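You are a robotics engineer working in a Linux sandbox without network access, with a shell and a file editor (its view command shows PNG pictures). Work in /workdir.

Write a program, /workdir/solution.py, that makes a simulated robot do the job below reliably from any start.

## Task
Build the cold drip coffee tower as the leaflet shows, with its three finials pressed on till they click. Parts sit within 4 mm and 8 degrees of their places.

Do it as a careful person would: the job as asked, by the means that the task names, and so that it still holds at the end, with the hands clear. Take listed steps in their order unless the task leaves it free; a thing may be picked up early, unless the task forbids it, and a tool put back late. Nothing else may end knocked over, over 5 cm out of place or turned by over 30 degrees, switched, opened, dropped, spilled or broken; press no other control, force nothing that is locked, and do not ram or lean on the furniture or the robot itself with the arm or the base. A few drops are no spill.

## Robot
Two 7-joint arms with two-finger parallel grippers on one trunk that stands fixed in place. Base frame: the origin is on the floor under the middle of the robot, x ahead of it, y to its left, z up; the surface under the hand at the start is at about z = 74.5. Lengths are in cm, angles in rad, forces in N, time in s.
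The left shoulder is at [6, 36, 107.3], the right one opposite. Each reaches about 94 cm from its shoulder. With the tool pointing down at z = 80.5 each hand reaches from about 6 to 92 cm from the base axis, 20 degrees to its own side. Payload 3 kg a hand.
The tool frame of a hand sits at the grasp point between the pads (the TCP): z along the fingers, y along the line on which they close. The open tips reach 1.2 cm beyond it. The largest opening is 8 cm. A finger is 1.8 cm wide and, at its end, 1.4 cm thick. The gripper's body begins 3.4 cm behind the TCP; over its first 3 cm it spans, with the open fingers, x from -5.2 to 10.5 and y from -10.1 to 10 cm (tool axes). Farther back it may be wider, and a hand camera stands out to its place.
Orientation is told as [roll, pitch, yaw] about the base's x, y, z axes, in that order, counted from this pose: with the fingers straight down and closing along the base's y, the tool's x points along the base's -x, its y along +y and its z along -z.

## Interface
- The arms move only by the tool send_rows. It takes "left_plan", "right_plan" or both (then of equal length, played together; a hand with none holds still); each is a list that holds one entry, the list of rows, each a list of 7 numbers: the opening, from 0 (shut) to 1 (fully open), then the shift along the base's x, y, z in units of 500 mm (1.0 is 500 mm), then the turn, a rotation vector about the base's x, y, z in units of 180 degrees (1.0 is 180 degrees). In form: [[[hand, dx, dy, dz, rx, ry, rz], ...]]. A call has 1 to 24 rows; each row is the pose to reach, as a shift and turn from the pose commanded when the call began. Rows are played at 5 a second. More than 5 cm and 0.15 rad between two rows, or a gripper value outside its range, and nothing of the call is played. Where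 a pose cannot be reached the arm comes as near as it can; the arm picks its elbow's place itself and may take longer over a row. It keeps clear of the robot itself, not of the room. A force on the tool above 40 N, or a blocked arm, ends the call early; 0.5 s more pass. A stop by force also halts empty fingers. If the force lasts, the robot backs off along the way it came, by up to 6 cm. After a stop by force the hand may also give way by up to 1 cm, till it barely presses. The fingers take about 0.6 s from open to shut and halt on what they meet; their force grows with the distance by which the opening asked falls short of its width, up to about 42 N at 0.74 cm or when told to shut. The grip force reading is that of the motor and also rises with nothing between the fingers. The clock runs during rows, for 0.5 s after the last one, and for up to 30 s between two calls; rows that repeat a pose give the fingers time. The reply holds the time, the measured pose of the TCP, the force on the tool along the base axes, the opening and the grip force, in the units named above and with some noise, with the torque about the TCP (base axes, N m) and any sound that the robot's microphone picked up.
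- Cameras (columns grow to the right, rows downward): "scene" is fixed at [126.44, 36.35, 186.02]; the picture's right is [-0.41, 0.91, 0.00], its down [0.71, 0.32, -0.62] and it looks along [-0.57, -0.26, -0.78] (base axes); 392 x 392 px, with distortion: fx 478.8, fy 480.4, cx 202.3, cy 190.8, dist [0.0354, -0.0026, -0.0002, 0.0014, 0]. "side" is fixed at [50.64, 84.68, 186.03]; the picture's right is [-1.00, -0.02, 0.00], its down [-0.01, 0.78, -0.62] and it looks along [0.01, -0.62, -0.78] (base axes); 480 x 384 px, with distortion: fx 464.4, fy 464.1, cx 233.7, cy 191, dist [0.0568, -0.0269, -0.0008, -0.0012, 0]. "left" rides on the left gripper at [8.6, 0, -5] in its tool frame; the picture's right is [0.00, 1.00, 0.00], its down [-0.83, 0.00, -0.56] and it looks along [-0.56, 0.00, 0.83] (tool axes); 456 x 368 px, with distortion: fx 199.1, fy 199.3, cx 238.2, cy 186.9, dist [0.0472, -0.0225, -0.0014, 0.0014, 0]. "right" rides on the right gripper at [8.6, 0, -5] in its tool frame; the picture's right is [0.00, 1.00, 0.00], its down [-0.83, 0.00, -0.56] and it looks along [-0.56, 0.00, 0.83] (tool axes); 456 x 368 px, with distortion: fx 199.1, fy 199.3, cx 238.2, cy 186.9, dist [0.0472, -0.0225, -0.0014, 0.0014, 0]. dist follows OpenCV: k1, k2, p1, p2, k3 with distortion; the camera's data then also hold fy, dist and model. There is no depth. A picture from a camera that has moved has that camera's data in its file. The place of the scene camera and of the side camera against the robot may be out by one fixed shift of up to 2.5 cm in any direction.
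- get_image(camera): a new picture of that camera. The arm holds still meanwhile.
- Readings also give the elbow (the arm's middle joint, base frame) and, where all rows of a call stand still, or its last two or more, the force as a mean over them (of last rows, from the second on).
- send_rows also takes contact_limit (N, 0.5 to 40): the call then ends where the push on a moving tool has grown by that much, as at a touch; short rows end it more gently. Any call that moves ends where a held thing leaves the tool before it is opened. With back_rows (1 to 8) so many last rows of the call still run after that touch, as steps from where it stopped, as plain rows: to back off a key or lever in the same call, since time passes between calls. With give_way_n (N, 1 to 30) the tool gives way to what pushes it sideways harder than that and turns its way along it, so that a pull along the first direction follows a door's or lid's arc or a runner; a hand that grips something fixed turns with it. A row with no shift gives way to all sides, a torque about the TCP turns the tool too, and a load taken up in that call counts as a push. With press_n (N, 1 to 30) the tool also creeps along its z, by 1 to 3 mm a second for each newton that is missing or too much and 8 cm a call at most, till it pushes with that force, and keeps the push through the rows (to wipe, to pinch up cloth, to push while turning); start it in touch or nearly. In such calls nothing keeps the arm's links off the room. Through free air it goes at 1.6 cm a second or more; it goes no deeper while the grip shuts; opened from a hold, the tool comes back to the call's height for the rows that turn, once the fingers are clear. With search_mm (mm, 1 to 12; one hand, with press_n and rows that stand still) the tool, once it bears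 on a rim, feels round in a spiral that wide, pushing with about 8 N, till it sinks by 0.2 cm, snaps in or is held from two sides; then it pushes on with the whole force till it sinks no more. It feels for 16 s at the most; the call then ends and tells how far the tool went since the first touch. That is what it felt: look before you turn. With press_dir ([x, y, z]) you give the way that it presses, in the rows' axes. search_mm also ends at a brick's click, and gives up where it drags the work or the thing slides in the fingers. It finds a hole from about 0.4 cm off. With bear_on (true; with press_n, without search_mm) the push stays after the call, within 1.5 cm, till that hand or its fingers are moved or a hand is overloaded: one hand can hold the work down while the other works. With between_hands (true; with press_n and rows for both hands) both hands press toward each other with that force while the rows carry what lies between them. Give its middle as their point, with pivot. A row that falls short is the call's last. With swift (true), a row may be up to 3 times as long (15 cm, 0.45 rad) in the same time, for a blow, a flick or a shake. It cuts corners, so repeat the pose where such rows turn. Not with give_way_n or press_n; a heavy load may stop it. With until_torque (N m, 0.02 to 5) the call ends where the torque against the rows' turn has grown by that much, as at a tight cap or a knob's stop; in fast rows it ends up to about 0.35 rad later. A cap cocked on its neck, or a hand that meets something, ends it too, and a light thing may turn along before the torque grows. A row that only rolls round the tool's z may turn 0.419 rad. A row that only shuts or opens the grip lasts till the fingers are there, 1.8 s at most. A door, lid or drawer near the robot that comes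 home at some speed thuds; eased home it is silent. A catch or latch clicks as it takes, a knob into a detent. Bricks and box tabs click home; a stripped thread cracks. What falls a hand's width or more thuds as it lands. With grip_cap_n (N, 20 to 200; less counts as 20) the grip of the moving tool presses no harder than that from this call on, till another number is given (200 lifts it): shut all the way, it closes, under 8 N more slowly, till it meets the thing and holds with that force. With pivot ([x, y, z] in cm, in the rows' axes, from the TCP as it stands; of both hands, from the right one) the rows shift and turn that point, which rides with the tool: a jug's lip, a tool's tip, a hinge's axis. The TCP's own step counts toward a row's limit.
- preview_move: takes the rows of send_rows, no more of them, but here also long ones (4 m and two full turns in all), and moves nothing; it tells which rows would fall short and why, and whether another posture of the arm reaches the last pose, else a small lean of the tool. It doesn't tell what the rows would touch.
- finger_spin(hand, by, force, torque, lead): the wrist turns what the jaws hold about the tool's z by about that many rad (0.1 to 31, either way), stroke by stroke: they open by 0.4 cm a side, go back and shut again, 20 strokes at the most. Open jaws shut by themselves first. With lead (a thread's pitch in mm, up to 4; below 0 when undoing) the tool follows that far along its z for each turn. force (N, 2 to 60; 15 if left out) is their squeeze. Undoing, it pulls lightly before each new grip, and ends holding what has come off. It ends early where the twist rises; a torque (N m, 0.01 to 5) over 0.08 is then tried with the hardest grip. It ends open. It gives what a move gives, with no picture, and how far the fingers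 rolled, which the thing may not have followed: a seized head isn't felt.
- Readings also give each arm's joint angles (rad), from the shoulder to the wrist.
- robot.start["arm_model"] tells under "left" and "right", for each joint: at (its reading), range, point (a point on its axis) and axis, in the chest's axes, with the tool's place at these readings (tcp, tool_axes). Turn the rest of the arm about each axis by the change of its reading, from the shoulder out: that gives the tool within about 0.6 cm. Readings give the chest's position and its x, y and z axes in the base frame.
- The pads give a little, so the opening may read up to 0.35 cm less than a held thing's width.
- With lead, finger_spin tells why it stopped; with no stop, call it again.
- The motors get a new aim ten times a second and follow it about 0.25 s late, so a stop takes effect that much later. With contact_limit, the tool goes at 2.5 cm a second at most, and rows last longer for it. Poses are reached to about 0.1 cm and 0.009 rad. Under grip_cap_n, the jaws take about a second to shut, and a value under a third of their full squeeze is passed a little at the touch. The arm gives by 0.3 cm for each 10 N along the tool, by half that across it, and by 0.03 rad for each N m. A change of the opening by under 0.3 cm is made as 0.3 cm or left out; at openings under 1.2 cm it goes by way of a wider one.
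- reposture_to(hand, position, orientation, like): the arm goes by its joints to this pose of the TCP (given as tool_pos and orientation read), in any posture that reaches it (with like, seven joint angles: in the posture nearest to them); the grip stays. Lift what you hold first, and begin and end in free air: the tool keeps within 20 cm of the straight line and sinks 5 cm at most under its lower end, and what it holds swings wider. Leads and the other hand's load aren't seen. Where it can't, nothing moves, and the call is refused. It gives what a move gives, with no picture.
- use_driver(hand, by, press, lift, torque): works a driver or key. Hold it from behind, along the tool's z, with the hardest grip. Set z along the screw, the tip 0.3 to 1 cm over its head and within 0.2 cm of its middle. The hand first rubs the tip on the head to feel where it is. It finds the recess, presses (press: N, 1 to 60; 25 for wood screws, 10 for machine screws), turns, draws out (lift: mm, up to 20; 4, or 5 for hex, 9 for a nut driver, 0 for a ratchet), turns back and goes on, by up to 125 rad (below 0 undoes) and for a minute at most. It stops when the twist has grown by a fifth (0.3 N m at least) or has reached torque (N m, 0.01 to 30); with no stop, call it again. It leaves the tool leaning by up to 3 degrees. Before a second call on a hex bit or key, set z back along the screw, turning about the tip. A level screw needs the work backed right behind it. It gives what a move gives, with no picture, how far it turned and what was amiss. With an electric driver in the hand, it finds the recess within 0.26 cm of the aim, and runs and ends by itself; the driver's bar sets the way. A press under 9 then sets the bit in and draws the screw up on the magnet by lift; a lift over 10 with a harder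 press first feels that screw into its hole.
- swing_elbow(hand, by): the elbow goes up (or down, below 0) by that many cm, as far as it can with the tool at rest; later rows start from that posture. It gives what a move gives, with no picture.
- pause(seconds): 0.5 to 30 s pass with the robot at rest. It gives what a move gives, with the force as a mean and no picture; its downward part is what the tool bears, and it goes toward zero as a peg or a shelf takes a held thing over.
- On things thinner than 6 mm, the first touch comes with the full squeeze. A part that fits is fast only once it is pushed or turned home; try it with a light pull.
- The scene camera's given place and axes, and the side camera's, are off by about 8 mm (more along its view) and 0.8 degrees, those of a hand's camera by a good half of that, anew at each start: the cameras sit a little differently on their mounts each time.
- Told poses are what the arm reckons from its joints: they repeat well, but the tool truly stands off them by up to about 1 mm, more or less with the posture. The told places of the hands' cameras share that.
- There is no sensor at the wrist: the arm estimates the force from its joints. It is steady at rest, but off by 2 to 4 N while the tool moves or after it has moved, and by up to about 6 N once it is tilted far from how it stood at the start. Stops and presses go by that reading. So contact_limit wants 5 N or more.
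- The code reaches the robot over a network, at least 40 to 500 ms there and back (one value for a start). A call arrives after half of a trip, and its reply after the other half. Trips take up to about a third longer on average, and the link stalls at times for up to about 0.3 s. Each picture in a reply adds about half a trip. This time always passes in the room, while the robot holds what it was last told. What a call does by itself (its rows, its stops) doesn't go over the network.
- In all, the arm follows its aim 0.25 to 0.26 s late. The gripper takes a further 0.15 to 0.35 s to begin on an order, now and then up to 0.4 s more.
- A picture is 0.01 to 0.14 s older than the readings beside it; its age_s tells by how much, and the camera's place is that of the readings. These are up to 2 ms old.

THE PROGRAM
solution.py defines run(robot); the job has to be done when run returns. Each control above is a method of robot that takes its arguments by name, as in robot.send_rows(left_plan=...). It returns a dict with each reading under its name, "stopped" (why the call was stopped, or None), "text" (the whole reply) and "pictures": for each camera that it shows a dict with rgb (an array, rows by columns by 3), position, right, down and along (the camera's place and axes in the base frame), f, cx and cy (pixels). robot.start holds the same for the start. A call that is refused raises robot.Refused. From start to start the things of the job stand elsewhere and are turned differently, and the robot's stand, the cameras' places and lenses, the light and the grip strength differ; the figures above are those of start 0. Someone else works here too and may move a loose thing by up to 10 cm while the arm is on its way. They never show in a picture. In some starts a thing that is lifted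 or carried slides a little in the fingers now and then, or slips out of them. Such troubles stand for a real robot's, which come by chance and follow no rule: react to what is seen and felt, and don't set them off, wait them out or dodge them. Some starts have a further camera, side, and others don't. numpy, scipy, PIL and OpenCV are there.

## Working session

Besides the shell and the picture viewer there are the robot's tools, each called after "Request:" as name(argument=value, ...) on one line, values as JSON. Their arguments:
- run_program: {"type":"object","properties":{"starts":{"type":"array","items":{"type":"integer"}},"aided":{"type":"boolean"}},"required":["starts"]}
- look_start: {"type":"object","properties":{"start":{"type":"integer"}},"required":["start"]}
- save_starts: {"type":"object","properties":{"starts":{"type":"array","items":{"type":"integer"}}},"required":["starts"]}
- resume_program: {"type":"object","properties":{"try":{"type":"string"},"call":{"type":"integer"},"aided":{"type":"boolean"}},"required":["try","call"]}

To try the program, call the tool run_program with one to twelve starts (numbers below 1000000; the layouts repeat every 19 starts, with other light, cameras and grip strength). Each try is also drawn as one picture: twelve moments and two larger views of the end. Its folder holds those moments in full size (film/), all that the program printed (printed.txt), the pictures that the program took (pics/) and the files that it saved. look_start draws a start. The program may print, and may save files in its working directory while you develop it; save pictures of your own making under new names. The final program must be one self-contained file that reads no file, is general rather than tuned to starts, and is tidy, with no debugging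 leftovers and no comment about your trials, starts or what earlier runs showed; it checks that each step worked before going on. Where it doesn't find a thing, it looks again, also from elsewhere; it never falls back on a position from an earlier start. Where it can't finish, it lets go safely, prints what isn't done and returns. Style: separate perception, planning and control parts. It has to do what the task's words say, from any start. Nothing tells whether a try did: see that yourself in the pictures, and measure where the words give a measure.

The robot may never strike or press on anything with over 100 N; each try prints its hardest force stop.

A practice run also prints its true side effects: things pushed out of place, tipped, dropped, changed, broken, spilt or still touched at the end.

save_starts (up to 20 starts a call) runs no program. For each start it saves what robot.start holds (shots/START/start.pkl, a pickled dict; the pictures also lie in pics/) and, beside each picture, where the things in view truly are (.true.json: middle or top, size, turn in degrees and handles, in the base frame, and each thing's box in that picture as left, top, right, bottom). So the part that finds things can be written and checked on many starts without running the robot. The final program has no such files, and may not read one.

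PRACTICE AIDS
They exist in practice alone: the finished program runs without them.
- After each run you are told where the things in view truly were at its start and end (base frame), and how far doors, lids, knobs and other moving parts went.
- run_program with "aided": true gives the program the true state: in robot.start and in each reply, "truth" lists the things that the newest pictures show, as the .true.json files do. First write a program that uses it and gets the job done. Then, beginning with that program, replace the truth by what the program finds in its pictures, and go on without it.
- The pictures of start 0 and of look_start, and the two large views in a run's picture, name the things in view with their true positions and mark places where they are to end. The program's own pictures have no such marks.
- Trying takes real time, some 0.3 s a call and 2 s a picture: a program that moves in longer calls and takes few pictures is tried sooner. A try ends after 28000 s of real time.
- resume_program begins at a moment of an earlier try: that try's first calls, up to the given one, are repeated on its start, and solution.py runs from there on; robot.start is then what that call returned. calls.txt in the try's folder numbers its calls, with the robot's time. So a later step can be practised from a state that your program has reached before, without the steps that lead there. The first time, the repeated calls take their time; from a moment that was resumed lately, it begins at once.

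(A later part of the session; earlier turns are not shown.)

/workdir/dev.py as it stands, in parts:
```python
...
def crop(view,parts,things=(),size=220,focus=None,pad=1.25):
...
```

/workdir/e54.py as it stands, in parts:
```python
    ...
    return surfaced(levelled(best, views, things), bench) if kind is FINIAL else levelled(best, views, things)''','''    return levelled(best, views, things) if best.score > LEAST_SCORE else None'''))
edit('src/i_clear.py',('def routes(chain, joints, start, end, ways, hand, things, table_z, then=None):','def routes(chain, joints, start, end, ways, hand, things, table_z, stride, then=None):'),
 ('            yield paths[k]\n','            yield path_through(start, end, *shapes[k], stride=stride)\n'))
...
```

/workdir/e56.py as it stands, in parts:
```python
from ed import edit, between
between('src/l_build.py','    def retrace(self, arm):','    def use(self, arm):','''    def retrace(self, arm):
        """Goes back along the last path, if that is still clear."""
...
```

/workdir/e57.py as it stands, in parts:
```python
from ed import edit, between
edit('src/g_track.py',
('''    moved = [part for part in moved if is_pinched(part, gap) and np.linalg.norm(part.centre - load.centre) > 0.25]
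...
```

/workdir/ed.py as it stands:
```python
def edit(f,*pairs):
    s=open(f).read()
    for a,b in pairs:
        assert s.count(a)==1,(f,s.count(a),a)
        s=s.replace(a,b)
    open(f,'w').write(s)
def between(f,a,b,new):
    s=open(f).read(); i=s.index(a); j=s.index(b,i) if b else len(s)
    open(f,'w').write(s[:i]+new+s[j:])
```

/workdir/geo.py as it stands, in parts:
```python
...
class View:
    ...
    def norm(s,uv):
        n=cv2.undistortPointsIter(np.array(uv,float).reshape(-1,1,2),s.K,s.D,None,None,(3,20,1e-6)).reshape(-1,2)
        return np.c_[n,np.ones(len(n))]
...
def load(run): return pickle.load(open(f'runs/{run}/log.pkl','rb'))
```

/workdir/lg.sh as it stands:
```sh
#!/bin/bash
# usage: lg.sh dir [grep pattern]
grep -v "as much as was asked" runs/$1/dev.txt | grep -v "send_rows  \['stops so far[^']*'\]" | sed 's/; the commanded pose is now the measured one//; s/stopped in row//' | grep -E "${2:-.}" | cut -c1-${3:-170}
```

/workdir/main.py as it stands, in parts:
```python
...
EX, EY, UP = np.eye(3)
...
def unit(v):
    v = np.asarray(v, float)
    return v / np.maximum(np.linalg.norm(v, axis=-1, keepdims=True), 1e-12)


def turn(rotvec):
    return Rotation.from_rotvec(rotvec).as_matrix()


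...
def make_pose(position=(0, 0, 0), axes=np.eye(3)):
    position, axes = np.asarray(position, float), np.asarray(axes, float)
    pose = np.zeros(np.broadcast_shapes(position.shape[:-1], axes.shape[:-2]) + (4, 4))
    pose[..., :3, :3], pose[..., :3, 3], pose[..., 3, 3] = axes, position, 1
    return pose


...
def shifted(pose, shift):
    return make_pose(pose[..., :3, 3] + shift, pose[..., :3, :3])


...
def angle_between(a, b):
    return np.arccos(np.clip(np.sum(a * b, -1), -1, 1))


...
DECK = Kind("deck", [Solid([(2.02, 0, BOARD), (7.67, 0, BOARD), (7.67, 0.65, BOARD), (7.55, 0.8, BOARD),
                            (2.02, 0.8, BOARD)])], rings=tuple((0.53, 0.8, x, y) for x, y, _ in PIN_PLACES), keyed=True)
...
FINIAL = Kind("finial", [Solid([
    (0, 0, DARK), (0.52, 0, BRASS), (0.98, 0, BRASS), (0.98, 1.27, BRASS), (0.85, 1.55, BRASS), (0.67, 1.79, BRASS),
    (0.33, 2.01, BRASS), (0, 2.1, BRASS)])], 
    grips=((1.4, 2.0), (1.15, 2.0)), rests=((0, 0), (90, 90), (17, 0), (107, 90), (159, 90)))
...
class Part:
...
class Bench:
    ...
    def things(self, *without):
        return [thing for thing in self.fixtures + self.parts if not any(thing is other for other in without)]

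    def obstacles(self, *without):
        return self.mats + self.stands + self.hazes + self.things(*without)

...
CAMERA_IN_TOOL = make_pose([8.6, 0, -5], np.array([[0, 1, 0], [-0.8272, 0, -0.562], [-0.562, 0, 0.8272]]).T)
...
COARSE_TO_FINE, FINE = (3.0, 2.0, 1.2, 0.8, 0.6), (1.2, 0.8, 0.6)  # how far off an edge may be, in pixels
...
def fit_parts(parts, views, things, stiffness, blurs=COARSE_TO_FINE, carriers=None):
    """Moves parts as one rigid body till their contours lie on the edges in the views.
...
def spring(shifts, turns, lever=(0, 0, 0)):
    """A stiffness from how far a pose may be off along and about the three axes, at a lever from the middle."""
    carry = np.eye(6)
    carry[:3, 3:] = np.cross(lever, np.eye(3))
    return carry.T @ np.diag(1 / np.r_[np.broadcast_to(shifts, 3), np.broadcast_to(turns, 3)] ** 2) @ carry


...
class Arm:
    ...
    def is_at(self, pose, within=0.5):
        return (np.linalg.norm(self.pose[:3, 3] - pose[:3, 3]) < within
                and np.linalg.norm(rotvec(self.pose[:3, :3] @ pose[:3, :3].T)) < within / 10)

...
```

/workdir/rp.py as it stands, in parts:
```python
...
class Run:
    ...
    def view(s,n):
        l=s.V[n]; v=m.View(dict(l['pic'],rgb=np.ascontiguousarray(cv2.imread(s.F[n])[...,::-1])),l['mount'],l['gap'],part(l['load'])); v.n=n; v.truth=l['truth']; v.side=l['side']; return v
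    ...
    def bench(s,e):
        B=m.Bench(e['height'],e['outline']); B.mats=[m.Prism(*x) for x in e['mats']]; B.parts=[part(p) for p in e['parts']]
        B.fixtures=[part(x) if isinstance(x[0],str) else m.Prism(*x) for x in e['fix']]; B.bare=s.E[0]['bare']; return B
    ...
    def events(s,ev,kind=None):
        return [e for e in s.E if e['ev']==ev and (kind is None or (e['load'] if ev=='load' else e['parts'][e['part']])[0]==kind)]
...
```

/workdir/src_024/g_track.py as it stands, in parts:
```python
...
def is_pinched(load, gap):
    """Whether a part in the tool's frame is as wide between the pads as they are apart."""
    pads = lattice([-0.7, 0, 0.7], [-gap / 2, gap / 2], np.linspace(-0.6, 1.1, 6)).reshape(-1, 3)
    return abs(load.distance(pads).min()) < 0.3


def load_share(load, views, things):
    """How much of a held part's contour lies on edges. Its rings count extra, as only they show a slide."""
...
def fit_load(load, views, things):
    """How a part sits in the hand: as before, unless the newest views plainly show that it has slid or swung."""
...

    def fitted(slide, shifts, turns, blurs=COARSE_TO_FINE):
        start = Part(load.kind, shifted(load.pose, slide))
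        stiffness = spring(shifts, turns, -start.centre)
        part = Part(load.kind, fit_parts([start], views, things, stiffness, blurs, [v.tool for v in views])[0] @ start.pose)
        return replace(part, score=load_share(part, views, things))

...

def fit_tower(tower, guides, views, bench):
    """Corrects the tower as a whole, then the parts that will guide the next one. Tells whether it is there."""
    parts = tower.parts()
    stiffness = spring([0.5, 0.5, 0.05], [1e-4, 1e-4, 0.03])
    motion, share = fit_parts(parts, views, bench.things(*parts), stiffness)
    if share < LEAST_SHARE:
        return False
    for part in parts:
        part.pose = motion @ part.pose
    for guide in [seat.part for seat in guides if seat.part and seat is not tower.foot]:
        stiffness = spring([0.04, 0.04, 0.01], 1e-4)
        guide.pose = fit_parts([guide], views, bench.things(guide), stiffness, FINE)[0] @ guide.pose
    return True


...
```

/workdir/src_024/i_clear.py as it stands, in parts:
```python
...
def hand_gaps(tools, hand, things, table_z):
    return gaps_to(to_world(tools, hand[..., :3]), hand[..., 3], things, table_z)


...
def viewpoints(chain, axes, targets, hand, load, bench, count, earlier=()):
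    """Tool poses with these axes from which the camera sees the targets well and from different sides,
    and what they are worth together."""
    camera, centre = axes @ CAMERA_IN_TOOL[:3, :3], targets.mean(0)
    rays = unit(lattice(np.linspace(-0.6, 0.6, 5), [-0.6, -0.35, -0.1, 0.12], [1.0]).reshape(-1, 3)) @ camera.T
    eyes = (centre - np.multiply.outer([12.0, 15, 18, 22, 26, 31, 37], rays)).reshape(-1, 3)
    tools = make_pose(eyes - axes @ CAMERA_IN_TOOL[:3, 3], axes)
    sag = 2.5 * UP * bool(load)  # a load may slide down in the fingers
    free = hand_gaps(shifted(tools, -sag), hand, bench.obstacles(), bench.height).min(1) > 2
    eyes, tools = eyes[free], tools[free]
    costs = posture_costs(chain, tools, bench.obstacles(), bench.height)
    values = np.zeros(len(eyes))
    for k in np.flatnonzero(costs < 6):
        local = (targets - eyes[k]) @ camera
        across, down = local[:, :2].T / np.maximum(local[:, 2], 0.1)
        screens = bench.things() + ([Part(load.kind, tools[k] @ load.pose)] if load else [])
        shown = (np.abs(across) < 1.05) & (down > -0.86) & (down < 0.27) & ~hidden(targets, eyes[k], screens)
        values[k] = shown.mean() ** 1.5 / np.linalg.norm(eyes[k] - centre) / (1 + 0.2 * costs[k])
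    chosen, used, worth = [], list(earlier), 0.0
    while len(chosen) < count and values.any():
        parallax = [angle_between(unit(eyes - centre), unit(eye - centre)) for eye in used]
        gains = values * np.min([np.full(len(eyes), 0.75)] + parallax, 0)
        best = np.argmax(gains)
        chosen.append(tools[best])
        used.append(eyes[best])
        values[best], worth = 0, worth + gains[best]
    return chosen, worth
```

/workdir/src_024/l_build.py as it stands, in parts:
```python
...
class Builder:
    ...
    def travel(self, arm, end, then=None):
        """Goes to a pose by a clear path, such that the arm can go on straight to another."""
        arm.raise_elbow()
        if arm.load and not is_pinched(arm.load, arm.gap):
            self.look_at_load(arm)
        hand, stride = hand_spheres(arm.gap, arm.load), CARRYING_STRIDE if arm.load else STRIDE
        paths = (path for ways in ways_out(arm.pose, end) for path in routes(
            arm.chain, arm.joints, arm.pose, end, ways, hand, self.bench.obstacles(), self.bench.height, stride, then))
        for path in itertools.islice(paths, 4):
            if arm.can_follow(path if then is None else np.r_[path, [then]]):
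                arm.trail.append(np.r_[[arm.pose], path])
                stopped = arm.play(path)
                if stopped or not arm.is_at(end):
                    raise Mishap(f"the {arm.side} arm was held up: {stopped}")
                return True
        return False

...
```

View /workdir/v/a.png

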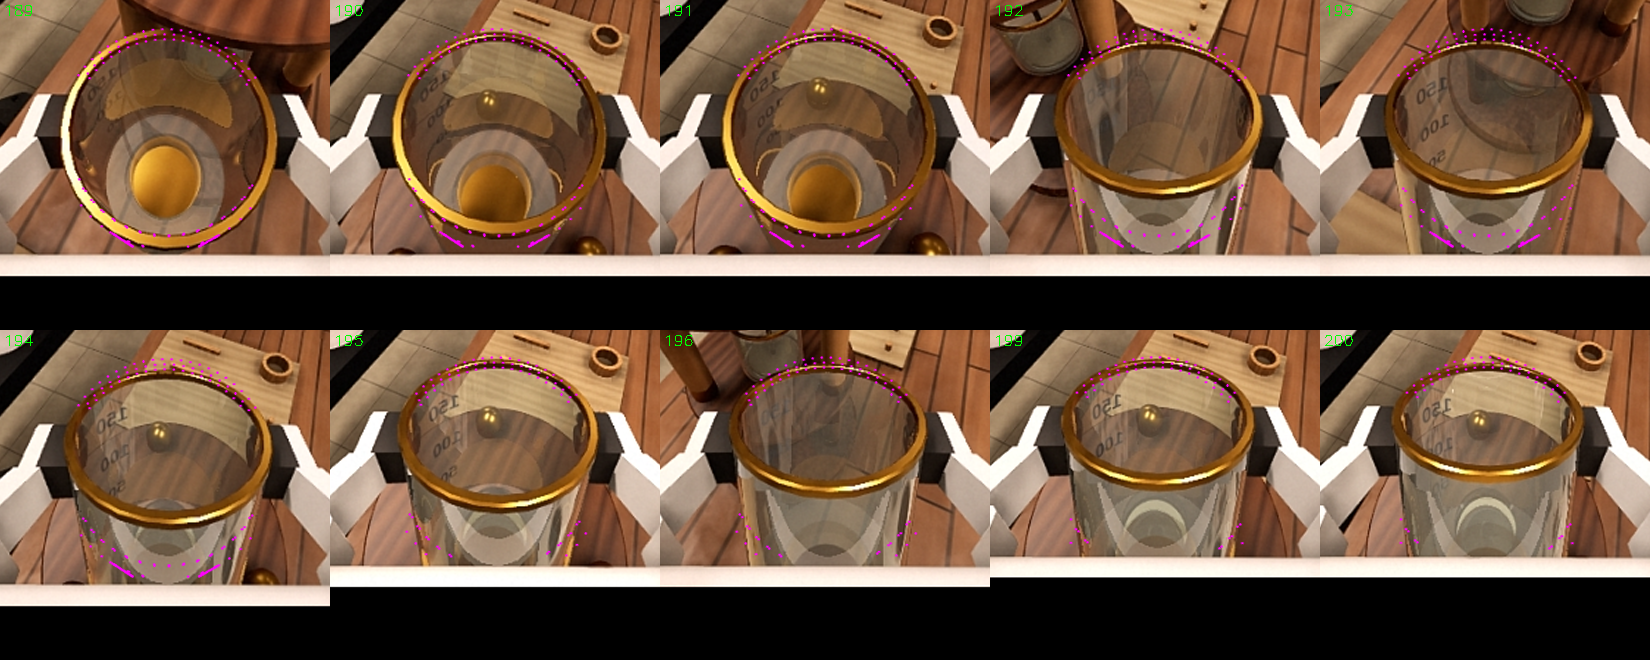

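```bash
cd /workdir; cat > e58.py <<'EOF'
from ed import edit, between
edit('src/i_clear.py',
('''    sag = 2.5 * UP * bool(load)  # a load may slide down in the fingers
    free = hand_gaps(shifted(tools, -sag), hand, bench.obstacles(), bench.height).min(1) > 2
''','''    sags = (0, 2.5) if load else (0,)  # a load may slide down in the fingers
    free = np.min([hand_gaps(shifted(tools, -sag * UP), hand, bench.obstacles(), bench.height) for sag in sags], (0, 2)) > 2
'''))
edit('src/l_build.py',('if stopped or not arm.is_at(end):','if stopped or not arm.is_at(end, 1.5):'))
between('src/g_track.py','    def fitted(slide,','def fit_tower(','''    def fitted(pose, shifts, turns, blurs=COARSE_TO_FINE):
        start = Part(load.kind, pose)
        stiffness = spring(shifts, turns, -start.centre)
        motion, _ = fit_parts([start], views, things, stiffness, blurs, [view.tool for view in views])
        part = Part(load.kind, motion @ pose)
        return replace(part, score=load_share(part, views, things))

    if load.kind is DECK:
        views = views[-1:]
        return fitted(load.pose, [0.15, 0.15, 0.1], [0.01, 0.02, 0.03])
    kept = replace(load, score=fitted(load.pose, [0.03, 0.03, 0.05], 0.003, FINE).score * is_pinched(load, gap))
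    if kept.score > 0.65:
        return kept
    down, may_swing = -views[-1].tool[2, :3], load.kind is not FINIAL
    ways = [UP, down] if down[2] < 0.9 else [UP]
    poses = [shifted(load.pose, length * way) for way in ways for length in np.arange(-0.4, 3.3, 0.4)]
    poses += [make_pose(axes=turn(angle * EY)) @ load.pose for angle in np.arange(-0.44, 0.5, 0.125) if may_swing]
    moved = [fitted(pose, [0.03, 0.02, 0.3], [0.003, 0.08 if may_swing else 0.003, 0.003])
             for pose in poses if is_pinched(Part(load.kind, pose), gap)]
    sight = unit(CAMERA_IN_TOOL[:3, 3])  # a shift along the camera's line to the fingers hardly shows
    moved = [part for part in moved
             if is_pinched(part, gap) and np.linalg.norm(np.cross(part.centre - load.centre, sight)) > 0.22]
    best = max([kept] + moved, key=score_of)
    return best if best.score > kept.score + 0.22 / len(views) else kept


''')
EOF
python e58.py; python mk.py; cat > t56.py <<'EOF'
from rp import *
import sys
for d in sys.argv[1:]:
    R=Run(d)
    for e in R.events('load'):
        if e['load'][0]=='DECK': continue
        l=part(e['load']); V=R.views(e); B=R.bench(e); r=m.fit_load(l,V,B.things())
        s=r.pose[:3,3]-l.pose[:3,3]
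        if np.linalg.norm(s)>.05:
            h=m.Part(r.kind,V[-1].tool@r.pose); T=V[-1].truth; t=min(T,key=lambda t:np.linalg.norm(h.centre-t['centre'])) if T else None
            print(d,e['views'],e['load'][0],s,'%.2f'%r.score,'tilt %.0f'%np.degrees(m.angle_between(h.axis,m.UP)),t and (t['tilt'],h.centre-t['centre']),flush=True)
EOF
export OMP_NUM_THREADS=1; (python t56.py $(cd runs; ls -d 023_* 024_start[23]?) > o1.txt 2>&1 &); python t56.py $(cd runs; ls -d 027_* 024_start41) > o2.txt 2>&1; sleep 100; cat o1.txt o2.txt
```

```text
023_start23 [146, 147, 148] FINIAL [-0.06 -0.05  0.81] 0.54 tilt 0 (0, array([-0.13, -5.66,  4.78]))
023_start24 [69] SHORT_POST [-0.04  0.02  3.14] 0.73 tilt 0 (0, array([-0.06, -0.23,  0.01]))
023_start25 [83, 84, 85] GROUNDS_GLASS [0.2  0.   0.38] 0.73 tilt 0 (0, array([ 0.05, -0.12,  0.04]))
023_start35 [80, 81, 82] GROUNDS_GLASS [-0.42  0.01 -0.38] 0.57 tilt 4 (1, array([ 0.08,  0.16, -0.2 ]))
023_start37 [45, 46, 47] SHORT_POST [-0.04  0.02  1.53] 0.67 tilt 0 (0, array([ 0.13, -0.23,  0.01]))
023_start38 [116] LONG_POST [-0.56  0.01  3.04] 0.69 tilt 2 (0, array([-0.02,  0.33,  0.05]))
024_start26 [142] FINIAL [0.01 0.02 0.35] 0.47 tilt 0 (0, array([-15.23,  -8.69,  -1.12]))
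024_start41 [39] CARAFE [-0.34  0.    3.1 ] 0.28 tilt 15 (16, array([-0.1 ,  1.  ,  1.07]))
027_start44 [192, 193, 194] FLASK [-0.23 -0.06 -4.04] 0.69 tilt 23 (23, array([ 0.05,  0.02, -0.16]))
027_start44 [193, 194, 195] FLASK [-0.12 -0.04 -2.89] 0.63 tilt 18 (21, array([-0.02,  0.1 , -0.12]))
027_start44 [196, 197, 198] FLASK [-0.01  0.05 -3.65] 0.56 tilt 22 (26, array([-0.07,  0.13, -0.15]))
027_start46 [32, 33] FINIAL [-0.   -0.    0.29] 0.34 tilt 0 (0, array([16.19, -4.8 , -3.93]))
027_start52 [115, 116, 117] STONE [ 0.05 -0.    0.6 ] 0.51 tilt 0 (0, array([-0.12, -0.07,  0.08]))
```

```bash
cd /workdir; cat > t58.py <<'EOF'
from rp import *
R=Run('023_start35'); ims=[]
for e in R.events('load','GROUNDS_GLASS'):
    l=part(e['load']); V=R.views(e); B=R.bench(e); r=m.fit_load(l,V,B.things())
    print(e['views'],m.load_share(l,V,B.things()),r.score,[ (t['centre'],t['tilt']) for t in V[-1].truth if 'glass' in t['name']],m.Part(l.kind,V[-1].tool@l.pose).centre)
    v=V[-1]
    for q in (l,r):
        p=m.Part(q.kind,v.tool@q.pose); ims.append(crop(v,[p],size=380,focus=p,pad=1.1))
cv2.imwrite('v/a.png',np.hstack(ims[:4]))
EOF
OMP_NUM_THREADS=1 python t58.py; ./lg.sh 023_start35 | grep -A12 "PICK grounds"
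```

```text
[80, 81, 82] 0.4552199025979684 0.5696063303411841 [([56.9, 10.7, 95.1], 1)] [57.18 11.03 94.94]
[81, 82, 83] 0.4562826533478137 0.5017341501062832 [([57.2, 10.9, 93.1], 1)] [57.46 11.23 92.99]
404s c273 p79 PICK grounds glass left c3.3 seat lean 1 slant 45
408s c275 p80   confirm [77.25 47.25 77.57] err[ 0.15  0.15 -0.23] t46.1/46 s0.62
413s c277 p80   gap 5.46 q [-0.26  0.9   0.14  1.32 -0.13  0.95 -3.08]
424s c286 p83   load [0. 0. 0.] [-0.  0.  0.] s0.49
424s c286 p83   tower True 0.54 ['[57.5  11.31 87.49] err[ 0.3   0.31 -0.11] t0.0/0 s0.67 dyaw0.4']
427s c288 p84   load [0. 0. 0.] [-0.  0.  0.] s0.50
427s c288 p84   tower True 0.52 ['[57.5  11.31 87.49] err[ 0.3   0.31 -0.11] t0.0/0 s0.67 dyaw0.4']
429s c289 p84   over [57.52 11.4  93.04] err[ 0.32  0.5  -0.06] t0.0/1 s0.50 lean 45
433s c290 p84   left -0.07
440s c296 p86 SEATED grounds glass [57.57 11.27 89.74] err[ 0.27  0.27 -0.06] t0.0/0 s0.65 cpu 84
452s c305 p89 inspect filter stone 3 NONE 
452s c305 p89 MISHAP the filter stone is not where it was
468s c319 p93 search_near filter stone ['[47.   29.   78.97] err[ 0.1   0.2  -0.13] t0.1/0 s0.38']
```

View /workdir/v/a.png

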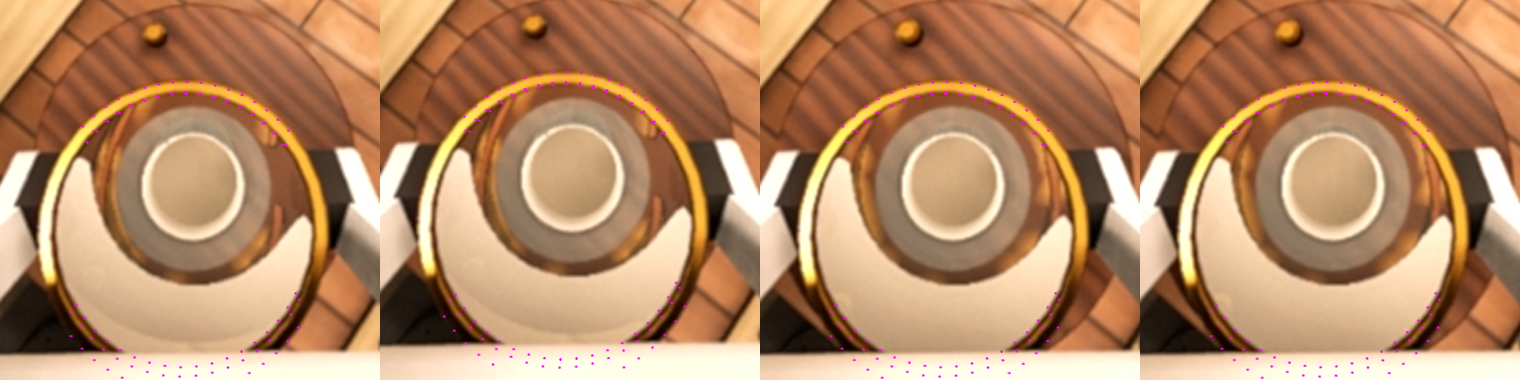

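```bash
cd /workdir; cat > e59.py <<'EOF'
from ed import edit, between
edit('src/g_track.py',
('''    best = max([kept] + moved, key=score_of)
    return best if best.score > kept.score + 0.22 / len(views) else kept
''','''    doubts = [0.22 / len(views) + 0.06 * (angle_between(part.axis, load.axis) > 0.05) for part in moved]
    return [kept, *moved][np.argmax([kept.score] + [part.score - doubt for part, doubt in zip(moved, doubts)])]
'''))
EOF
python e59.py; python mk.py; OMP_NUM_THREADS=1 python t56.py 023_start35 027_start44 023_start38; cat src/f_find.py
```

```text
027_start44 [192, 193, 194] FLASK [-0.23 -0.06 -4.04] 0.69 tilt 23 (23, array([ 0.05,  0.02, -0.16]))
027_start44 [193, 194, 195] FLASK [-0.12 -0.04 -2.89] 0.63 tilt 18 (21, array([-0.02,  0.1 , -0.12]))
027_start44 [196, 197, 198] FLASK [-0.01  0.05 -3.65] 0.56 tilt 22 (26, array([-0.07,  0.13, -0.15]))
023_start38 [116] LONG_POST [-0.56  0.01  3.04] 0.69 tilt 2 (0, array([-0.02,  0.33,  0.05]))
# ---- Finding the table, the mats, the leaflet and the parts ----------------------------

RANDOM = np.random.default_rng(0)
score_of = operator.attrgetter("score")


def evolve(score, population, spread, rounds=8, keep=16, children=16):
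    """A random search for the parameters with the highest score."""
    for k in range(rounds + 1):
        values = score(population)
        order = np.argsort(-values)[:keep]
        best, value = population[order[0]], values[order[0]]
        offspring = np.repeat(population[order], children, 0)
        population = np.r_[population[order], offspring + RANDOM.normal(size=offspring.shape) * spread * 0.72 ** k]
    return best, float(value)


def flat_poses(parameters, height):
    """Poses on a level surface from x, y and yaw."""
    return make_pose(parameters[..., :3] * [1, 1, 0] + UP * height, turn(parameters[..., 2:3] * UP))


def find_table(evidence, height):
    grid = lattice(np.arange(10.0, 125), np.arange(-95.0, 96), [height])[:, :, 0]
    colours = evidence.at(grid)
    wood = ndimage.binary_opening(colours[..., TABLE] + colours[..., MAT] + colours[..., BOARD] > 0.55, iterations=2)
    labels, _ = ndimage.label(ndimage.binary_dilation(wood, iterations=2))
    top = wood & (labels == 1 + np.argmax(np.bincount(labels.ravel())[1:]))
    return cv2.convexHull(grid[top][:, :2].astype(np.float32))[:, 0].astype(float)


def find_mats(evidence, bench):
    step, (low, high) = 0.3, (bench.outline.min(0), bench.outline.max(0))
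    grid = lattice(np.arange(low[0], high[0], step), np.arange(low[1], high[1], step), [bench.height + MAT_HEIGHT])[:, :, 0]
    colours = evidence.at(grid)
    contrast = colours[..., MAT] - colours[..., TABLE]
    labels, count = ndimage.label(ndimage.binary_opening((contrast > 0.2) & (bench.inset(grid) > 0), iterations=2))
    side = np.c_[np.ones(30), np.linspace(-0.95, 0.95, 30)]
    rim = np.r_[side, -side, side[:, ::-1], -side[:, ::-1]]

    def score(boxes):
        def band(grow):
            local = np.pad(rim * boxes[:, None, 3:] + grow * np.trunc(rim), ((0, 0), (0, 0), (0, 1)))
            return sample(contrast, (to_world(flat_poses(boxes, 0), local)[..., 1::-1] - low[::-1]) / step).mean(1)
        return band(-0.25) + band(-1.0) - band(0.25) - band(1.0)

    mats = []
    for label in np.flatnonzero(np.bincount(labels.ravel())[1:] * step ** 2 > 120) + 1:
        centre, size, angle = cv2.minAreaRect(grid[labels == label][:, :2].astype(np.float32))
        start = np.array([[*centre, np.radians(angle), size[0] / 2, size[1] / 2]])
        box, _ = evolve(score, start, [0.6, 0.6, 0.04, 0.6, 0.6], rounds=12)
        section = [(-box[3], -1), (box[3], -1), (box[3], MAT_HEIGHT), (-box[3], MAT_HEIGHT)]
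        mats.append(Prism(flat_poses(box, bench.height), section, box[4]))
    return mats


def find_bare(evidence, bench):
    """Places with some flat table or mat around them on which there is nothing but parts of the kit."""
    low, high = bench.outline.min(0), bench.outline.max(0)
    grid = lattice(np.arange(low[0], high[0]), np.arange(low[1], high[1]), [0.0])[:, :, 0]
    grid[..., 2] = bench.floor(grid)
    colours = evidence.at(grid)
    empty = ndimage.minimum_filter(ndimage.uniform_filter(colours[..., TABLE] + colours[..., MAT], 3), 5) > 0.55
    for part in bench.parts:
        empty |= part.distance(grid + UP) < 4
    flat = ndimage.maximum_filter(grid[..., 2], 7) == ndimage.minimum_filter(grid[..., 2], 7)
    return grid[::2, ::2][(empty & flat & (bench.inset(grid) > 7))[::2, ::2]]


def find_leaflet(evidence, bench):
    """The leaflet is a white board that leans back from a front edge on the table."""
    board = np.r_[lattice(np.arange(3.0, 24, 4), np.arange(-18.0, 19, 6)).reshape(-1, 2),
                  lattice([0.8], np.arange(-20.0, 21, 2))[0], lattice(np.arange(2.0, 20, 2), [-20.2, 20.2]).reshape(-1, 2)]
    board = np.c_[0.5 * board[:, 0], board[:, 1], 0.7 + 0.866 * board[:, 0]]
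    beside = np.r_[lattice([-1.0], np.arange(-22.0, 23, 2), [0]).reshape(-1, 3),
                   lattice(np.arange(0.0, 8), [-22.0, 22.0], [0]).reshape(-1, 3)]

    def score(places):
        poses = flat_poses(places, bench.height)
        on, off = (evidence.at(to_world(poses, points)) for points in (board, beside))
        return (on[..., WHITE] - on[..., TABLE]).mean(1) + 0.6 * (off[..., TABLE] - off[..., WHITE]).mean(1)

    places = lattice(np.arange(45.0, 105, 3), np.arange(-48.0, 49, 6), np.arange(-0.8, 0.9, 0.2)).reshape(-1, 3)
    place, value = evolve(score, places, [1.5, 3, 0.08], keep=8, children=8)
    return [Prism(flat_poses(place, bench.height), LEAFLET_SECTION, LEAFLET_HALF_WIDTH + 0.5)] if value > 0.55 else []


class ColourSpace:
    """The materials that the views show at each point of a block of space."""

    def __init__(self, evidence, bench, low, high, step):
        self.low, self.step = np.array(low, float), step
        self.grid = lattice(*[np.arange(a, b, step, dtype=np.float32) for a, b in zip(low, high)])
        self.values = np.stack([evidence.at(layer) for layer in np.moveaxis(self.grid, 2, 0)], 2)
        self.values[bench.inset(self.grid[:, :, 0]) < -1] = 0

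    def erase(self, thing, margin):
        """Takes away what a known thing explains, and counts its inside against other parts."""
        first = np.maximum((thing.centre - thing.reach - margin - self.low) // self.step, 0).astype(int)
        block = tuple(slice(a, a + int(2 * (thing.reach + margin) / self.step) + 2) for a in first)
        distances = thing.distance(self.grid[block])
        self.values[block][distances < margin] = 0
        self.values[block][distances < -0.3, TABLE] = 3

    def at(self, points, materials):
        cells = np.clip(((points - self.low) / self.step + 0.5).astype(int), 0, np.array(self.values.shape[:3]) - 1)
        return self.values[cells[..., 0], cells[..., 1], cells[..., 2], materials]

    def seeds(self, kind, count):
        """The places that look most like the middle of a part of this kind."""
        width = np.clip(kind.radius * 0.4, 0.4, 3.0) / self.step
        likeness = self.values[..., kind.colour] - 0.5 * (self.values[..., TABLE] + self.values[..., MAT])
        likeness = ndimage.gaussian_filter(likeness, (width, width, min(width, 0.3 * kind.height / self.step)), mode="nearest")
        best, layer = likeness.max(2), likeness.argmax(2)
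        peaks = np.argwhere((best == ndimage.maximum_filter(best, int(2 * max(kind.radius, 1.5) / self.step) | 1)) & (best > 0.08))
        peaks = peaks[np.argsort(-best[tuple(peaks.T)])[:count]]
        return [self.grid[i, j, layer[i, j]].astype(float) for i, j in peaks]


def pose_from(kind, centre, axis):
    axes = swing(UP, unit(axis))
    return make_pose(centre - axes @ kind.middle, axes)


def guesses(kind, seed, space, bench):
    """Poses near a seed in which the part stands, lies or leans and fills the space of its colours."""
    chosen = RANDOM.permutation(np.flatnonzero(kind.colours < SHADE))[:110]
    core = kind.skin[chosen] - min(0.3, kind.height / 4) * kind.normals[chosen]
    shell = (kind.skin + 1.3 * kind.normals)[RANDOM.permutation(len(kind.skin))[:90]]

    def poses(rows):
        axis = unit(rows[..., 3:])
        lift = np.maximum(bench.floor(rows[..., :3]), bench.perch(seed)) + kind.rest_height(axis) + rows[..., 2]
        return pose_from(kind, rows[..., :3] * [1, 1, 0] + lift[..., None] * UP, axis)

    def score(rows):
        placed = poses(rows)
        within, around = to_world(placed, core), to_world(placed, shell)
        value = space.at(within, kind.colours[chosen]) - 0.3 * (space.at(within, TABLE) + space.at(within, MAT))
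        above = around[..., 2] > bench.height + 0.3
        beside = (space.at(around, kind.colour) * above).sum(1) / (above.sum(1) + 1)
        return value.mean(1) - 0.6 * beside - 0.02 * np.abs(rows[:, 2]) - (rows[:, 2] < -1.1) - (rows[:, 2] > 3)

    found = []
    for lean, wobble in ((0, 0), (0.6, 0.12), (np.pi / 2, 0.12))[:1 if kind in (BASE, HOLDER) else 3]:
        count = 500 if lean else 150
        axes = np.sin(lean) * heading(RANDOM.uniform(0, 2 * np.pi, count)) + np.cos(lean) * UP
        places = seed[:2] + RANDOM.normal(size=(count, 2)) * 0.3 * kind.radius
        places += axes[:, :2] * RANDOM.uniform(-0.35, 0.35, (count, 1)) * kind.height
        population = np.c_[places, RANDOM.uniform(0, 1.2, count), axes]
        row, value = evolve(score, population, [0.5, 0.5, 0.4, wobble, wobble, wobble], rounds=6, keep=10, children=12)
        found.append((value, poses(row)))
    top = max(value for value, _ in found)
    return [pose for value, pose in found if value > max(0.1, top - 0.15)]


@functools.lru_cache(maxsize=None)
def outlines_of(kind):
    """A part's contour round its middle, from 13 directions between its two ends: points and tangents."""
    rows = []
    for angle in np.linspace(0.05, np.pi - 0.05, 13):
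        eye = kind.middle + 25 * (np.sin(angle) * EX + np.cos(angle) * UP)
        points, tangents = contour(kind, eye, 0.4)
        shown = np.flatnonzero(~hidden(points, eye, [Part(kind, np.eye(4))]))
        chosen = shown[np.linspace(0, len(shown) - 1, 48).astype(int)]
        rows.append((points[chosen] - kind.middle, tangents[chosen]))
    return np.array(rows, np.float32)


class Outlines:
    """The edges in some views that the known things don't account for. They show a fallen
    part whose colours the light has changed."""

    def __init__(self, views, bench, things):
        self.bench, self.fields = bench, {}
        rims = [np.c_[bench.outline, np.full(len(bench.outline), bench.height)]]
        rims += [mat.corners()[[4, 5, 7, 6]] - drop * UP for mat in bench.mats for drop in (0, MAT_HEIGHT)]
        rims = np.concatenate([np.linspace(rim, np.roll(rim, -1, 0), 250).reshape(-1, 3) for rim in rims])
        boards = [thing for thing in things if isinstance(thing, Part) and thing.kind.keyed]
        for view in views:
            plain = edge_image(view).copy()
            plain[..., 0] = cv2.morphologyEx(plain[..., 0], cv2.MORPH_CLOSE, np.ones((4, 4)))  # no joints of planks
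            across, down = (cv2.Sobel(cv2.GaussianBlur(plain, (0, 0), 0.7), -1, *way) / 8 for way in ((1, 0), (0, 1)))
            strength = (across ** 2 + down ** 2).sum(2, keepdims=True)
            slants = np.dstack([(down ** 2 - across ** 2).sum(2), -2 * (across * down).sum(2)]) / (strength + 0.15)
            known = np.zeros(plain.shape[:2], np.uint8)
            lines = np.concatenate([rims] + [visible_contour([board], np.eye(4), view, [])[0] for board in boards])
            pixels = view.project(lines)
            known[tuple(pixels[view.shows(pixels)].round().astype(int).T[::-1])] = 1
            slants[cv2.dilate(known, np.ones((7, 7))) > 0] *= 0.3
            for thing in [*things, *bench.stands, *load_of(view)]:
                for points, _ in thing.patches(False) if thing not in boards else []:
                    slants[Evidence.silhouette(view, points)] = 0
            self.fields[view] = cv2.GaussianBlur(slants, (0, 0), 1.5)

    def match(self, kind, centres, axes):
        """How well the contours of a part at these places and with these axes run along edges."""
        centres, axes = centres.astype(np.float32), axes.astype(np.float32)
        totals, counts = np.zeros((2, len(centres)))
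        for view, slants in self.fields.items():
            distances = np.linalg.norm(view.eye - centres, axis=1)
            near = np.flatnonzero(view.shows(view.project(centres)) & (distances < 50))
            centre, axis = centres[near], axes[near]
            towards = ((view.eye - centre) / distances[near, None]).astype(np.float32)
            side = unit(np.cross(axis, towards)).astype(np.float32)
            frames = np.stack([np.cross(side, axis), side, axis], 1)
            outlines = outlines_of(kind)[np.round(angle_between(axis, towards) * 12 / np.pi).astype(int)]
            pixels = view.project(centre[:, None] + outlines[:, 0] @ frames)
            slopes = view.project(centre[:, None] + frames) - view.project(centre)[:, None]
            u, v = np.moveaxis(outlines[:, 1] @ slopes, -1, 0)
            level, slanted = np.moveaxis(sample(slants, pixels), -1, 0)
            along = (level * (u * u - v * v) + slanted * 2 * u * v) / (u * u + v * v + 1e-3)
            weights = view.shows(pixels) * np.minimum(30 / distances[near, None], 1) ** 2
            totals[near] += (along * weights).sum(1)
            counts[near] += weights.sum(1)
        return totals / (counts + 40)

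    def guesses(self, kind, low, high, count):
        """The poses between two corners of the table in which a resting part matches best."""
        def placed(rows):
            axes = unit(rows[..., 3:])
            lifts = self.bench.floor(rows[..., :3]) + kind.rest_height(axes) + rows[..., 2]
            return rows[..., :3] * [1, 1, 0] + lifts[..., None] * UP, axes

        def score(rows):
            return self.match(kind, *placed(rows)) - 0.03 * np.abs(rows[:, 2])

        places = lattice(np.arange(low[0], high[0], 0.6), np.arange(low[1], high[1], 0.6), [0.0]).reshape(-1, 3)
        places = places[self.bench.inset(places) > 0]
        tilts = np.radians(np.unique(np.array(kind.rests)[:, 1]))
        axes = np.concatenate([tilted(tilt, 25 if tilt else 1) for tilt in tilts])
        rows = np.concatenate(np.broadcast_arrays(places, axes[:, None]), -1)
        values, fits, poses = np.array([score(layer) for layer in rows]), [], []
        for _ in range(4 * count * bool(len(places))):
            axis, place = np.unravel_index(np.argmax(values), values.shape)
            apart = np.linalg.norm(places - places[place], axis=1)
            fits.append(evolve(score, rows[axis, apart < 1], [0.5, 0.5, 0.4, 0.08, 0.08, 0.08], 7, 8, 12))
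            values[np.ix_(axes @ axes[axis] > 0.3, apart < 2.5)] = -1
        for row, _ in sorted(fits, key=lambda fit: -fit[1]):
            pose = pose_from(kind, *placed(row))
            if all(np.linalg.norm((pose - other)[:3, 3]) > 1.2 or pose[:3, 2] @ other[:3, 2] < 0.9 for other in poses):
                poses.append(pose)
        return poses[:count]


def best_views(centre, views, count):
    """The nearest views that show a place."""
    shown = [view for view in views if view.shows(view.project(centre[None]))[0]]
    return sorted(shown, key=lambda view: np.linalg.norm(view.eye - centre))[:count]


def colour_match(part, views, evidence, things):
    """How far the part shows in its own colours, and its main colour ends at its outline."""
    kind, hits, spills = part.kind, np.zeros((SHADE, 2)), [np.zeros(5)]
    chosen = np.flatnonzero(kind.colours < SHADE)[::max(1, len(kind.skin) // 250)]
    colours = kind.colours[chosen]
    points, normals = to_world(part.pose, kind.skin[chosen]), kind.normals[chosen] @ part.pose[:3, :3].T
    for view in views:
        image, pixels = evidence.images[view], view.project(points)
        shows = view.shows(pixels) & ((unit(view.eye - points) * normals).sum(1) > 0.3)
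        shows[shows] = ~hidden(points[shows], view.eye, [part, *things, *load_of(view)])
        values = sample(image, pixels[shows]) / 255
        values[:, BOARD] += 0.7 * values[:, DARK]  # boards in shadow
        matches = values[np.arange(len(values)), colours[shows]] + 0.3 * (1 - values[:, SHADE])
        np.add.at(hits, colours[shows], np.c_[matches, np.ones(len(values))])
        hull = cv2.convexHull(view.project(to_world(part.pose, kind.skin + 0.5 * kind.normals)).astype(np.float32))[:, 0]
        rim = np.concatenate([np.linspace(a, b, 1 + int(np.linalg.norm(a - b)), False) for a, b in zip(hull, np.roll(hull, -1, 0))])
        rim += 1.5 * unit(rim - rim.mean(0))
        spills.append(sample(image, rim[view.shows(rim)])[:, kind.colour] / 255)
    weights = np.sqrt(hits[:, 1])
    match = (hits[:, 0] / (hits[:, 1] + 1e-6)) @ weights / (weights.sum() + 1e-6)
    return float(match * (1 - np.concatenate(spills).mean()) ** 2)


def with_best_spin(kind, pose, evidence):
    """Turns the base or a deck about its axis to where its three pins or holes show."""
    spins = pose @ spun(np.arange(0, 2 * np.pi / 3, 0.02))
    colours = evidence.at(to_world(spins, PIN_PLACES + UP * (kind.height - (0.6 if kind is BASE else 0))))
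    return spins[np.argmin(ndimage.uniform_filter1d(colours[..., BOARD].sum(1), 5, mode="wrap"))]


def variants(kind, pose):
    """A guess, and the same turned end for end."""
    return [pose] + [pose_from(kind, Part(kind, pose).centre, -pose[:3, 2])] * (not kind.keyed)


def rests(part, bench, things):
    """1 where the part bears on something; less where it hovers over that, or reaches into it."""
    drops = np.arange(0, 2.1, 0.1)
    points = (part.skin(200) - np.multiply.outer(drops, UP)[:, None]).astype(np.float32)
    near = [thing for thing in bench.mats + bench.stands + things
            if np.linalg.norm(thing.centre - part.centre) < thing.reach + part.reach + 2]
    gaps = np.array([part.centre[2] - part.kind.rest_height(part.axis) - bench.height - drops]
                    + [thing.distance(points).min(1) for thing in near])
    bears = (gaps < np.minimum(gaps[:, :1], 0) - 0.1).any(0)
    misfit = max(drops[np.argmax(np.r_[bears[:-1], True])] - 0.15, -gaps[:, 0].min())
    return 0.7 + 0.3 * float(np.exp(-(misfit / {FINIAL: 0.5, DECK: 2.0}.get(part.kind, 0.9)) ** 4))


def examine(kind, pose, evidence, bench, things):
    """Fits a guess to the views and scores it by edges, colours and how it rests."""
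    views = best_views(Part(kind, pose).centre, evidence.views, 5)
    if len(views) < 2:
        return Part(kind, pose)
    if kind.keyed:
        pose = with_best_spin(kind, pose, evidence)
    lean = 0.01 if kind in (BASE, HOLDER) else 0.15

    def fitted(start, blurs):
        motion, edges = fit_parts([Part(kind, start)], views, things, spring(0.6, [lean, lean, 0.15]), blurs)
        part = Part(kind, motion @ start)
        plausible = rests(part, bench, things) * (0.9 if part.axis[2] < -0.5 else 1)
        return replace(part, score=float(np.sqrt(edges * colour_match(part, views, evidence, things))) * plausible)

    part = fitted(pose, COARSE_TO_FINE)
    slides = (-0.5, 0.5) if 0.25 < part.score < SURE_SCORE else ()  # one ring is easily taken for the next
    return max([part] + [fitted(shifted(part.pose, slide * part.axis), FINE) for slide in slides], key=score_of)


class Gleam:
    """The brass that some views show round a place. Being a mirror, brass is sure to show its
    colour only where it reflects the light from above."""

    def __init__(self, centre, views, evidence):
        self.views, self.maps, self.totals = views, [], []
        self.points, self.normals, colours, self.areas = FINIAL.solids[0].surface(0.27)
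        self.bore = colours == DARK
        for view in views:
            window = Evidence.silhouette(view, centre + 2.3 * unit(FINIAL.skin - FINIAL.middle))
            colours = evidence.images[view].astype(np.float32) / 255
            brass = (colours[..., BRASS] + colours[..., WHITE]) * window
            self.maps.append(np.dstack([brass, colours[..., [TABLE, MAT, BOARD]].sum(2)]))
            depth = (centre - view.eye) @ view.pose[:3, 2]
            self.totals.append(brass.sum() * depth ** 3 / np.linalg.norm(centre - view.eye) / view.focal.prod())

    def overlap(self, poses):
        """How well a finial in each of these poses accounts for it, from 0 to 1."""
        points = to_world(poses, self.points).astype(np.float32)
        normals = (self.normals @ np.swapaxes(poses[:, :3, :3], 1, 2)).astype(np.float32)
        shares = []
        for view, image, total in zip(self.views, self.maps, self.totals):
            towards = unit(view.eye - points.mean((0, 1))).astype(np.float32)
            facing = np.maximum(normals @ towards, 0)
            lit = np.clip(3 * (2 * facing * normals[..., 2] - towards[2]) + 0.5, 0, 1)
            brass, floor = np.moveaxis(sample(image, view.project(points)), -1, 0)
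            right = (facing * np.where(self.bore, 0.3, 1) * brass) @ self.areas
            wrong = (facing * np.where(self.bore, floor, lit * (1 - brass) + (1 - lit) * floor)) @ self.areas
            shares.append(right / (np.maximum(total, right) + wrong + 0.1))
        return np.mean(shares, 0)


def finial_near(seed, evidence, bench, things):
    """The finial that best accounts for the brass near a place, however it is turned."""
    views = best_views(seed, evidence.views, 7)
    around = seed + 0.7 * np.r_[np.eye(3), -np.eye(2, 3)]
    views = [view for view in views if hidden(around, view.eye, things + load_of(view)).sum() < 2][:5]
    if len(views) < 2:
        return Part(FINIAL, make_pose(seed))
    gleam, found = Gleam(seed, views, evidence), []
    for tilt, wobble, bonus in ((0, 0, -0.02), (np.pi / 2, 0.25, 0), (2.5, 0.25, -0.02)):
        axes = np.sin(tilt) * heading(RANDOM.uniform(0, 2 * np.pi, 400)) + np.cos(tilt) * UP
        rows = np.c_[seed + RANDOM.normal(size=(400, 3)) * [0.4, 0.4, 0.6], axes]
        row, _ = evolve(lambda rows: gleam.overlap(pose_from(FINIAL, rows[:, :3], rows[:, 3:])), rows,
                        [0.25] * 3 + [wobble] * 3, rounds=7, keep=10, children=10)
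        pose = pose_from(FINIAL, row[:3], row[3:])
        motion, edges = fit_parts([Part(FINIAL, pose)], views, things, spring(0.15, 0.4 * wobble + 0.002), COARSE_TO_FINE[1:])
        part = Part(FINIAL, motion @ pose)
        part.score = float(np.sqrt(edges * gleam.overlap(part.pose[None])[0])) * rests(part, bench, things) + bonus
        found.append(part)
    return max(found, key=score_of)


def clash(part, thing):
    """Whether the two cannot both be there."""
    def overlap(a, b):
        return (b.distance(to_world(a.pose, a.kind.skin)) < -0.25).mean() > 0.12

    if np.linalg.norm(part.centre - thing.centre) > part.reach + thing.reach:
        return False
    if not isinstance(thing, Part):
        return overlap(part, thing)
    twin = thing.kind is part.kind and np.linalg.norm(part.centre - thing.centre) < 1.2
    return twin or overlap(part, thing) or overlap(thing, part)


def best_set(candidates, wanted):
    """The candidates that fit together and have the highest score in all."""
    sets = [[]]
    for part in sorted(candidates, key=lambda part: -part.score):
        clashes = {other for other in set(itertools.chain(*sets)) if clash(part, other)}
        sets += [chosen + [part] for chosen in sets
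                 if not clashes.intersection(chosen) and sum(other.kind is part.kind for other in chosen) < wanted[part.kind]]
        sets = sorted(sets, key=lambda chosen: -sum(other.score - LEAST_SCORE for other in chosen))[:200]
    return sets[0]


def find_parts(wanted, views, bench, known, low, high, height=15, keen=False):
    """Looks between two corners of the table for parts, given as kinds with counts, beside the known things."""
    found, space = [], None
    for group in SEARCH_ORDER:
        kinds, things, candidates = [kind for kind in group if wanted.get(kind)], known + found, []
        if not kinds:
            continue
        evidence = Evidence(views, bench, things, keen)
        if space is None or (found and found[-1].kind in (BASE, DECK)):
            space = ColourSpace(evidence, bench, [*low, bench.height + 0.4], [*high, bench.height + height], 0.6)
        for thing in things:
            space.erase(thing, 0.4 if isinstance(thing, Part) else 1.5)
        for kind in kinds:
            for seed in space.seeds(kind, wanted[kind] + 3):
                poses = guesses(kind, seed, space, bench)
                if kind is FINIAL:
                    candidates += [finial_near(Part(kind, pose).centre, evidence, bench, things) for pose in poses[:1]]
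                else:
                    candidates += [examine(kind, other, evidence, bench, things)
                                   for pose in poses for other in variants(kind, pose)]
            unsure = not any(part.kind is kind and part.score > SURE_SCORE for part in candidates)
            if bench.parts and unsure and not kind.keyed and kind is not FINIAL:
                poses = Outlines(views, bench, things).guesses(kind, low, high, 6)
                candidates += [examine(kind, pose, evidence, bench, things) for pose in poses]
        found += best_set([part for part in candidates if part.score > LEAST_SCORE
                           and not any(clash(part, other) for other in things)], wanted)
    return found


LEAST_SCORE, SURE_SCORE = 0.35, 0.55
SEARCH_ORDER = [(BASE, DECK), (SHORT_POST, LONG_POST, HOLDER), (CARAFE, GROUNDS_GLASS, FLASK), (STONE, LID), (FINIAL,)]
CONTENTS = {BASE: 1, DECK: 2, SHORT_POST: 3, LONG_POST: 3, CARAFE: 1, GROUNDS_GLASS: 1, FLASK: 1, STONE: 1, LID: 1, FINIAL: 3}


def stands_under(part, bench):
    """The peg of a post that stands on a mat, or the battens under a deck there."""
    floor = bench.floor(part.centre)
    foot = np.r_[part.centre[:2], floor]
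    if floor == bench.height or part.axis[2] < 0.98:
        return []
    if part.kind is DECK:
        axes = max((part.pose @ spun(np.arange(3) * 2 * np.pi / 3))[:, :3, :3], key=lambda axes: abs(axes[0, 0]))
        return [Prism(make_pose(foot + axes @ place, axes), BATTEN_SECTION, 0.6) for place in BATTEN_PLACES]
    return [Part(PEG, make_pose(foot))] if part.kind in (SHORT_POST, LONG_POST) else []


def survey_bench(views, height):
    bench = Bench(height)
    evidence = Evidence(views, bench)
    bench.outline = find_table(evidence, height)
    bench.mats, bench.fixtures = find_mats(evidence, bench), find_leaflet(evidence, bench)
    found = find_parts({**CONTENTS, HOLDER: 2}, views, bench, bench.things(), bench.outline.min(0), bench.outline.max(0))
    bench.parts = [part for part in found if part.kind is not HOLDER]
    bench.fixtures += [part for part in found if part.kind is HOLDER]
    bench.bare = find_bare(evidence, bench)
    bench.stands = [stand for part in bench.parts for stand in stands_under(part, bench)]
    return bench
```

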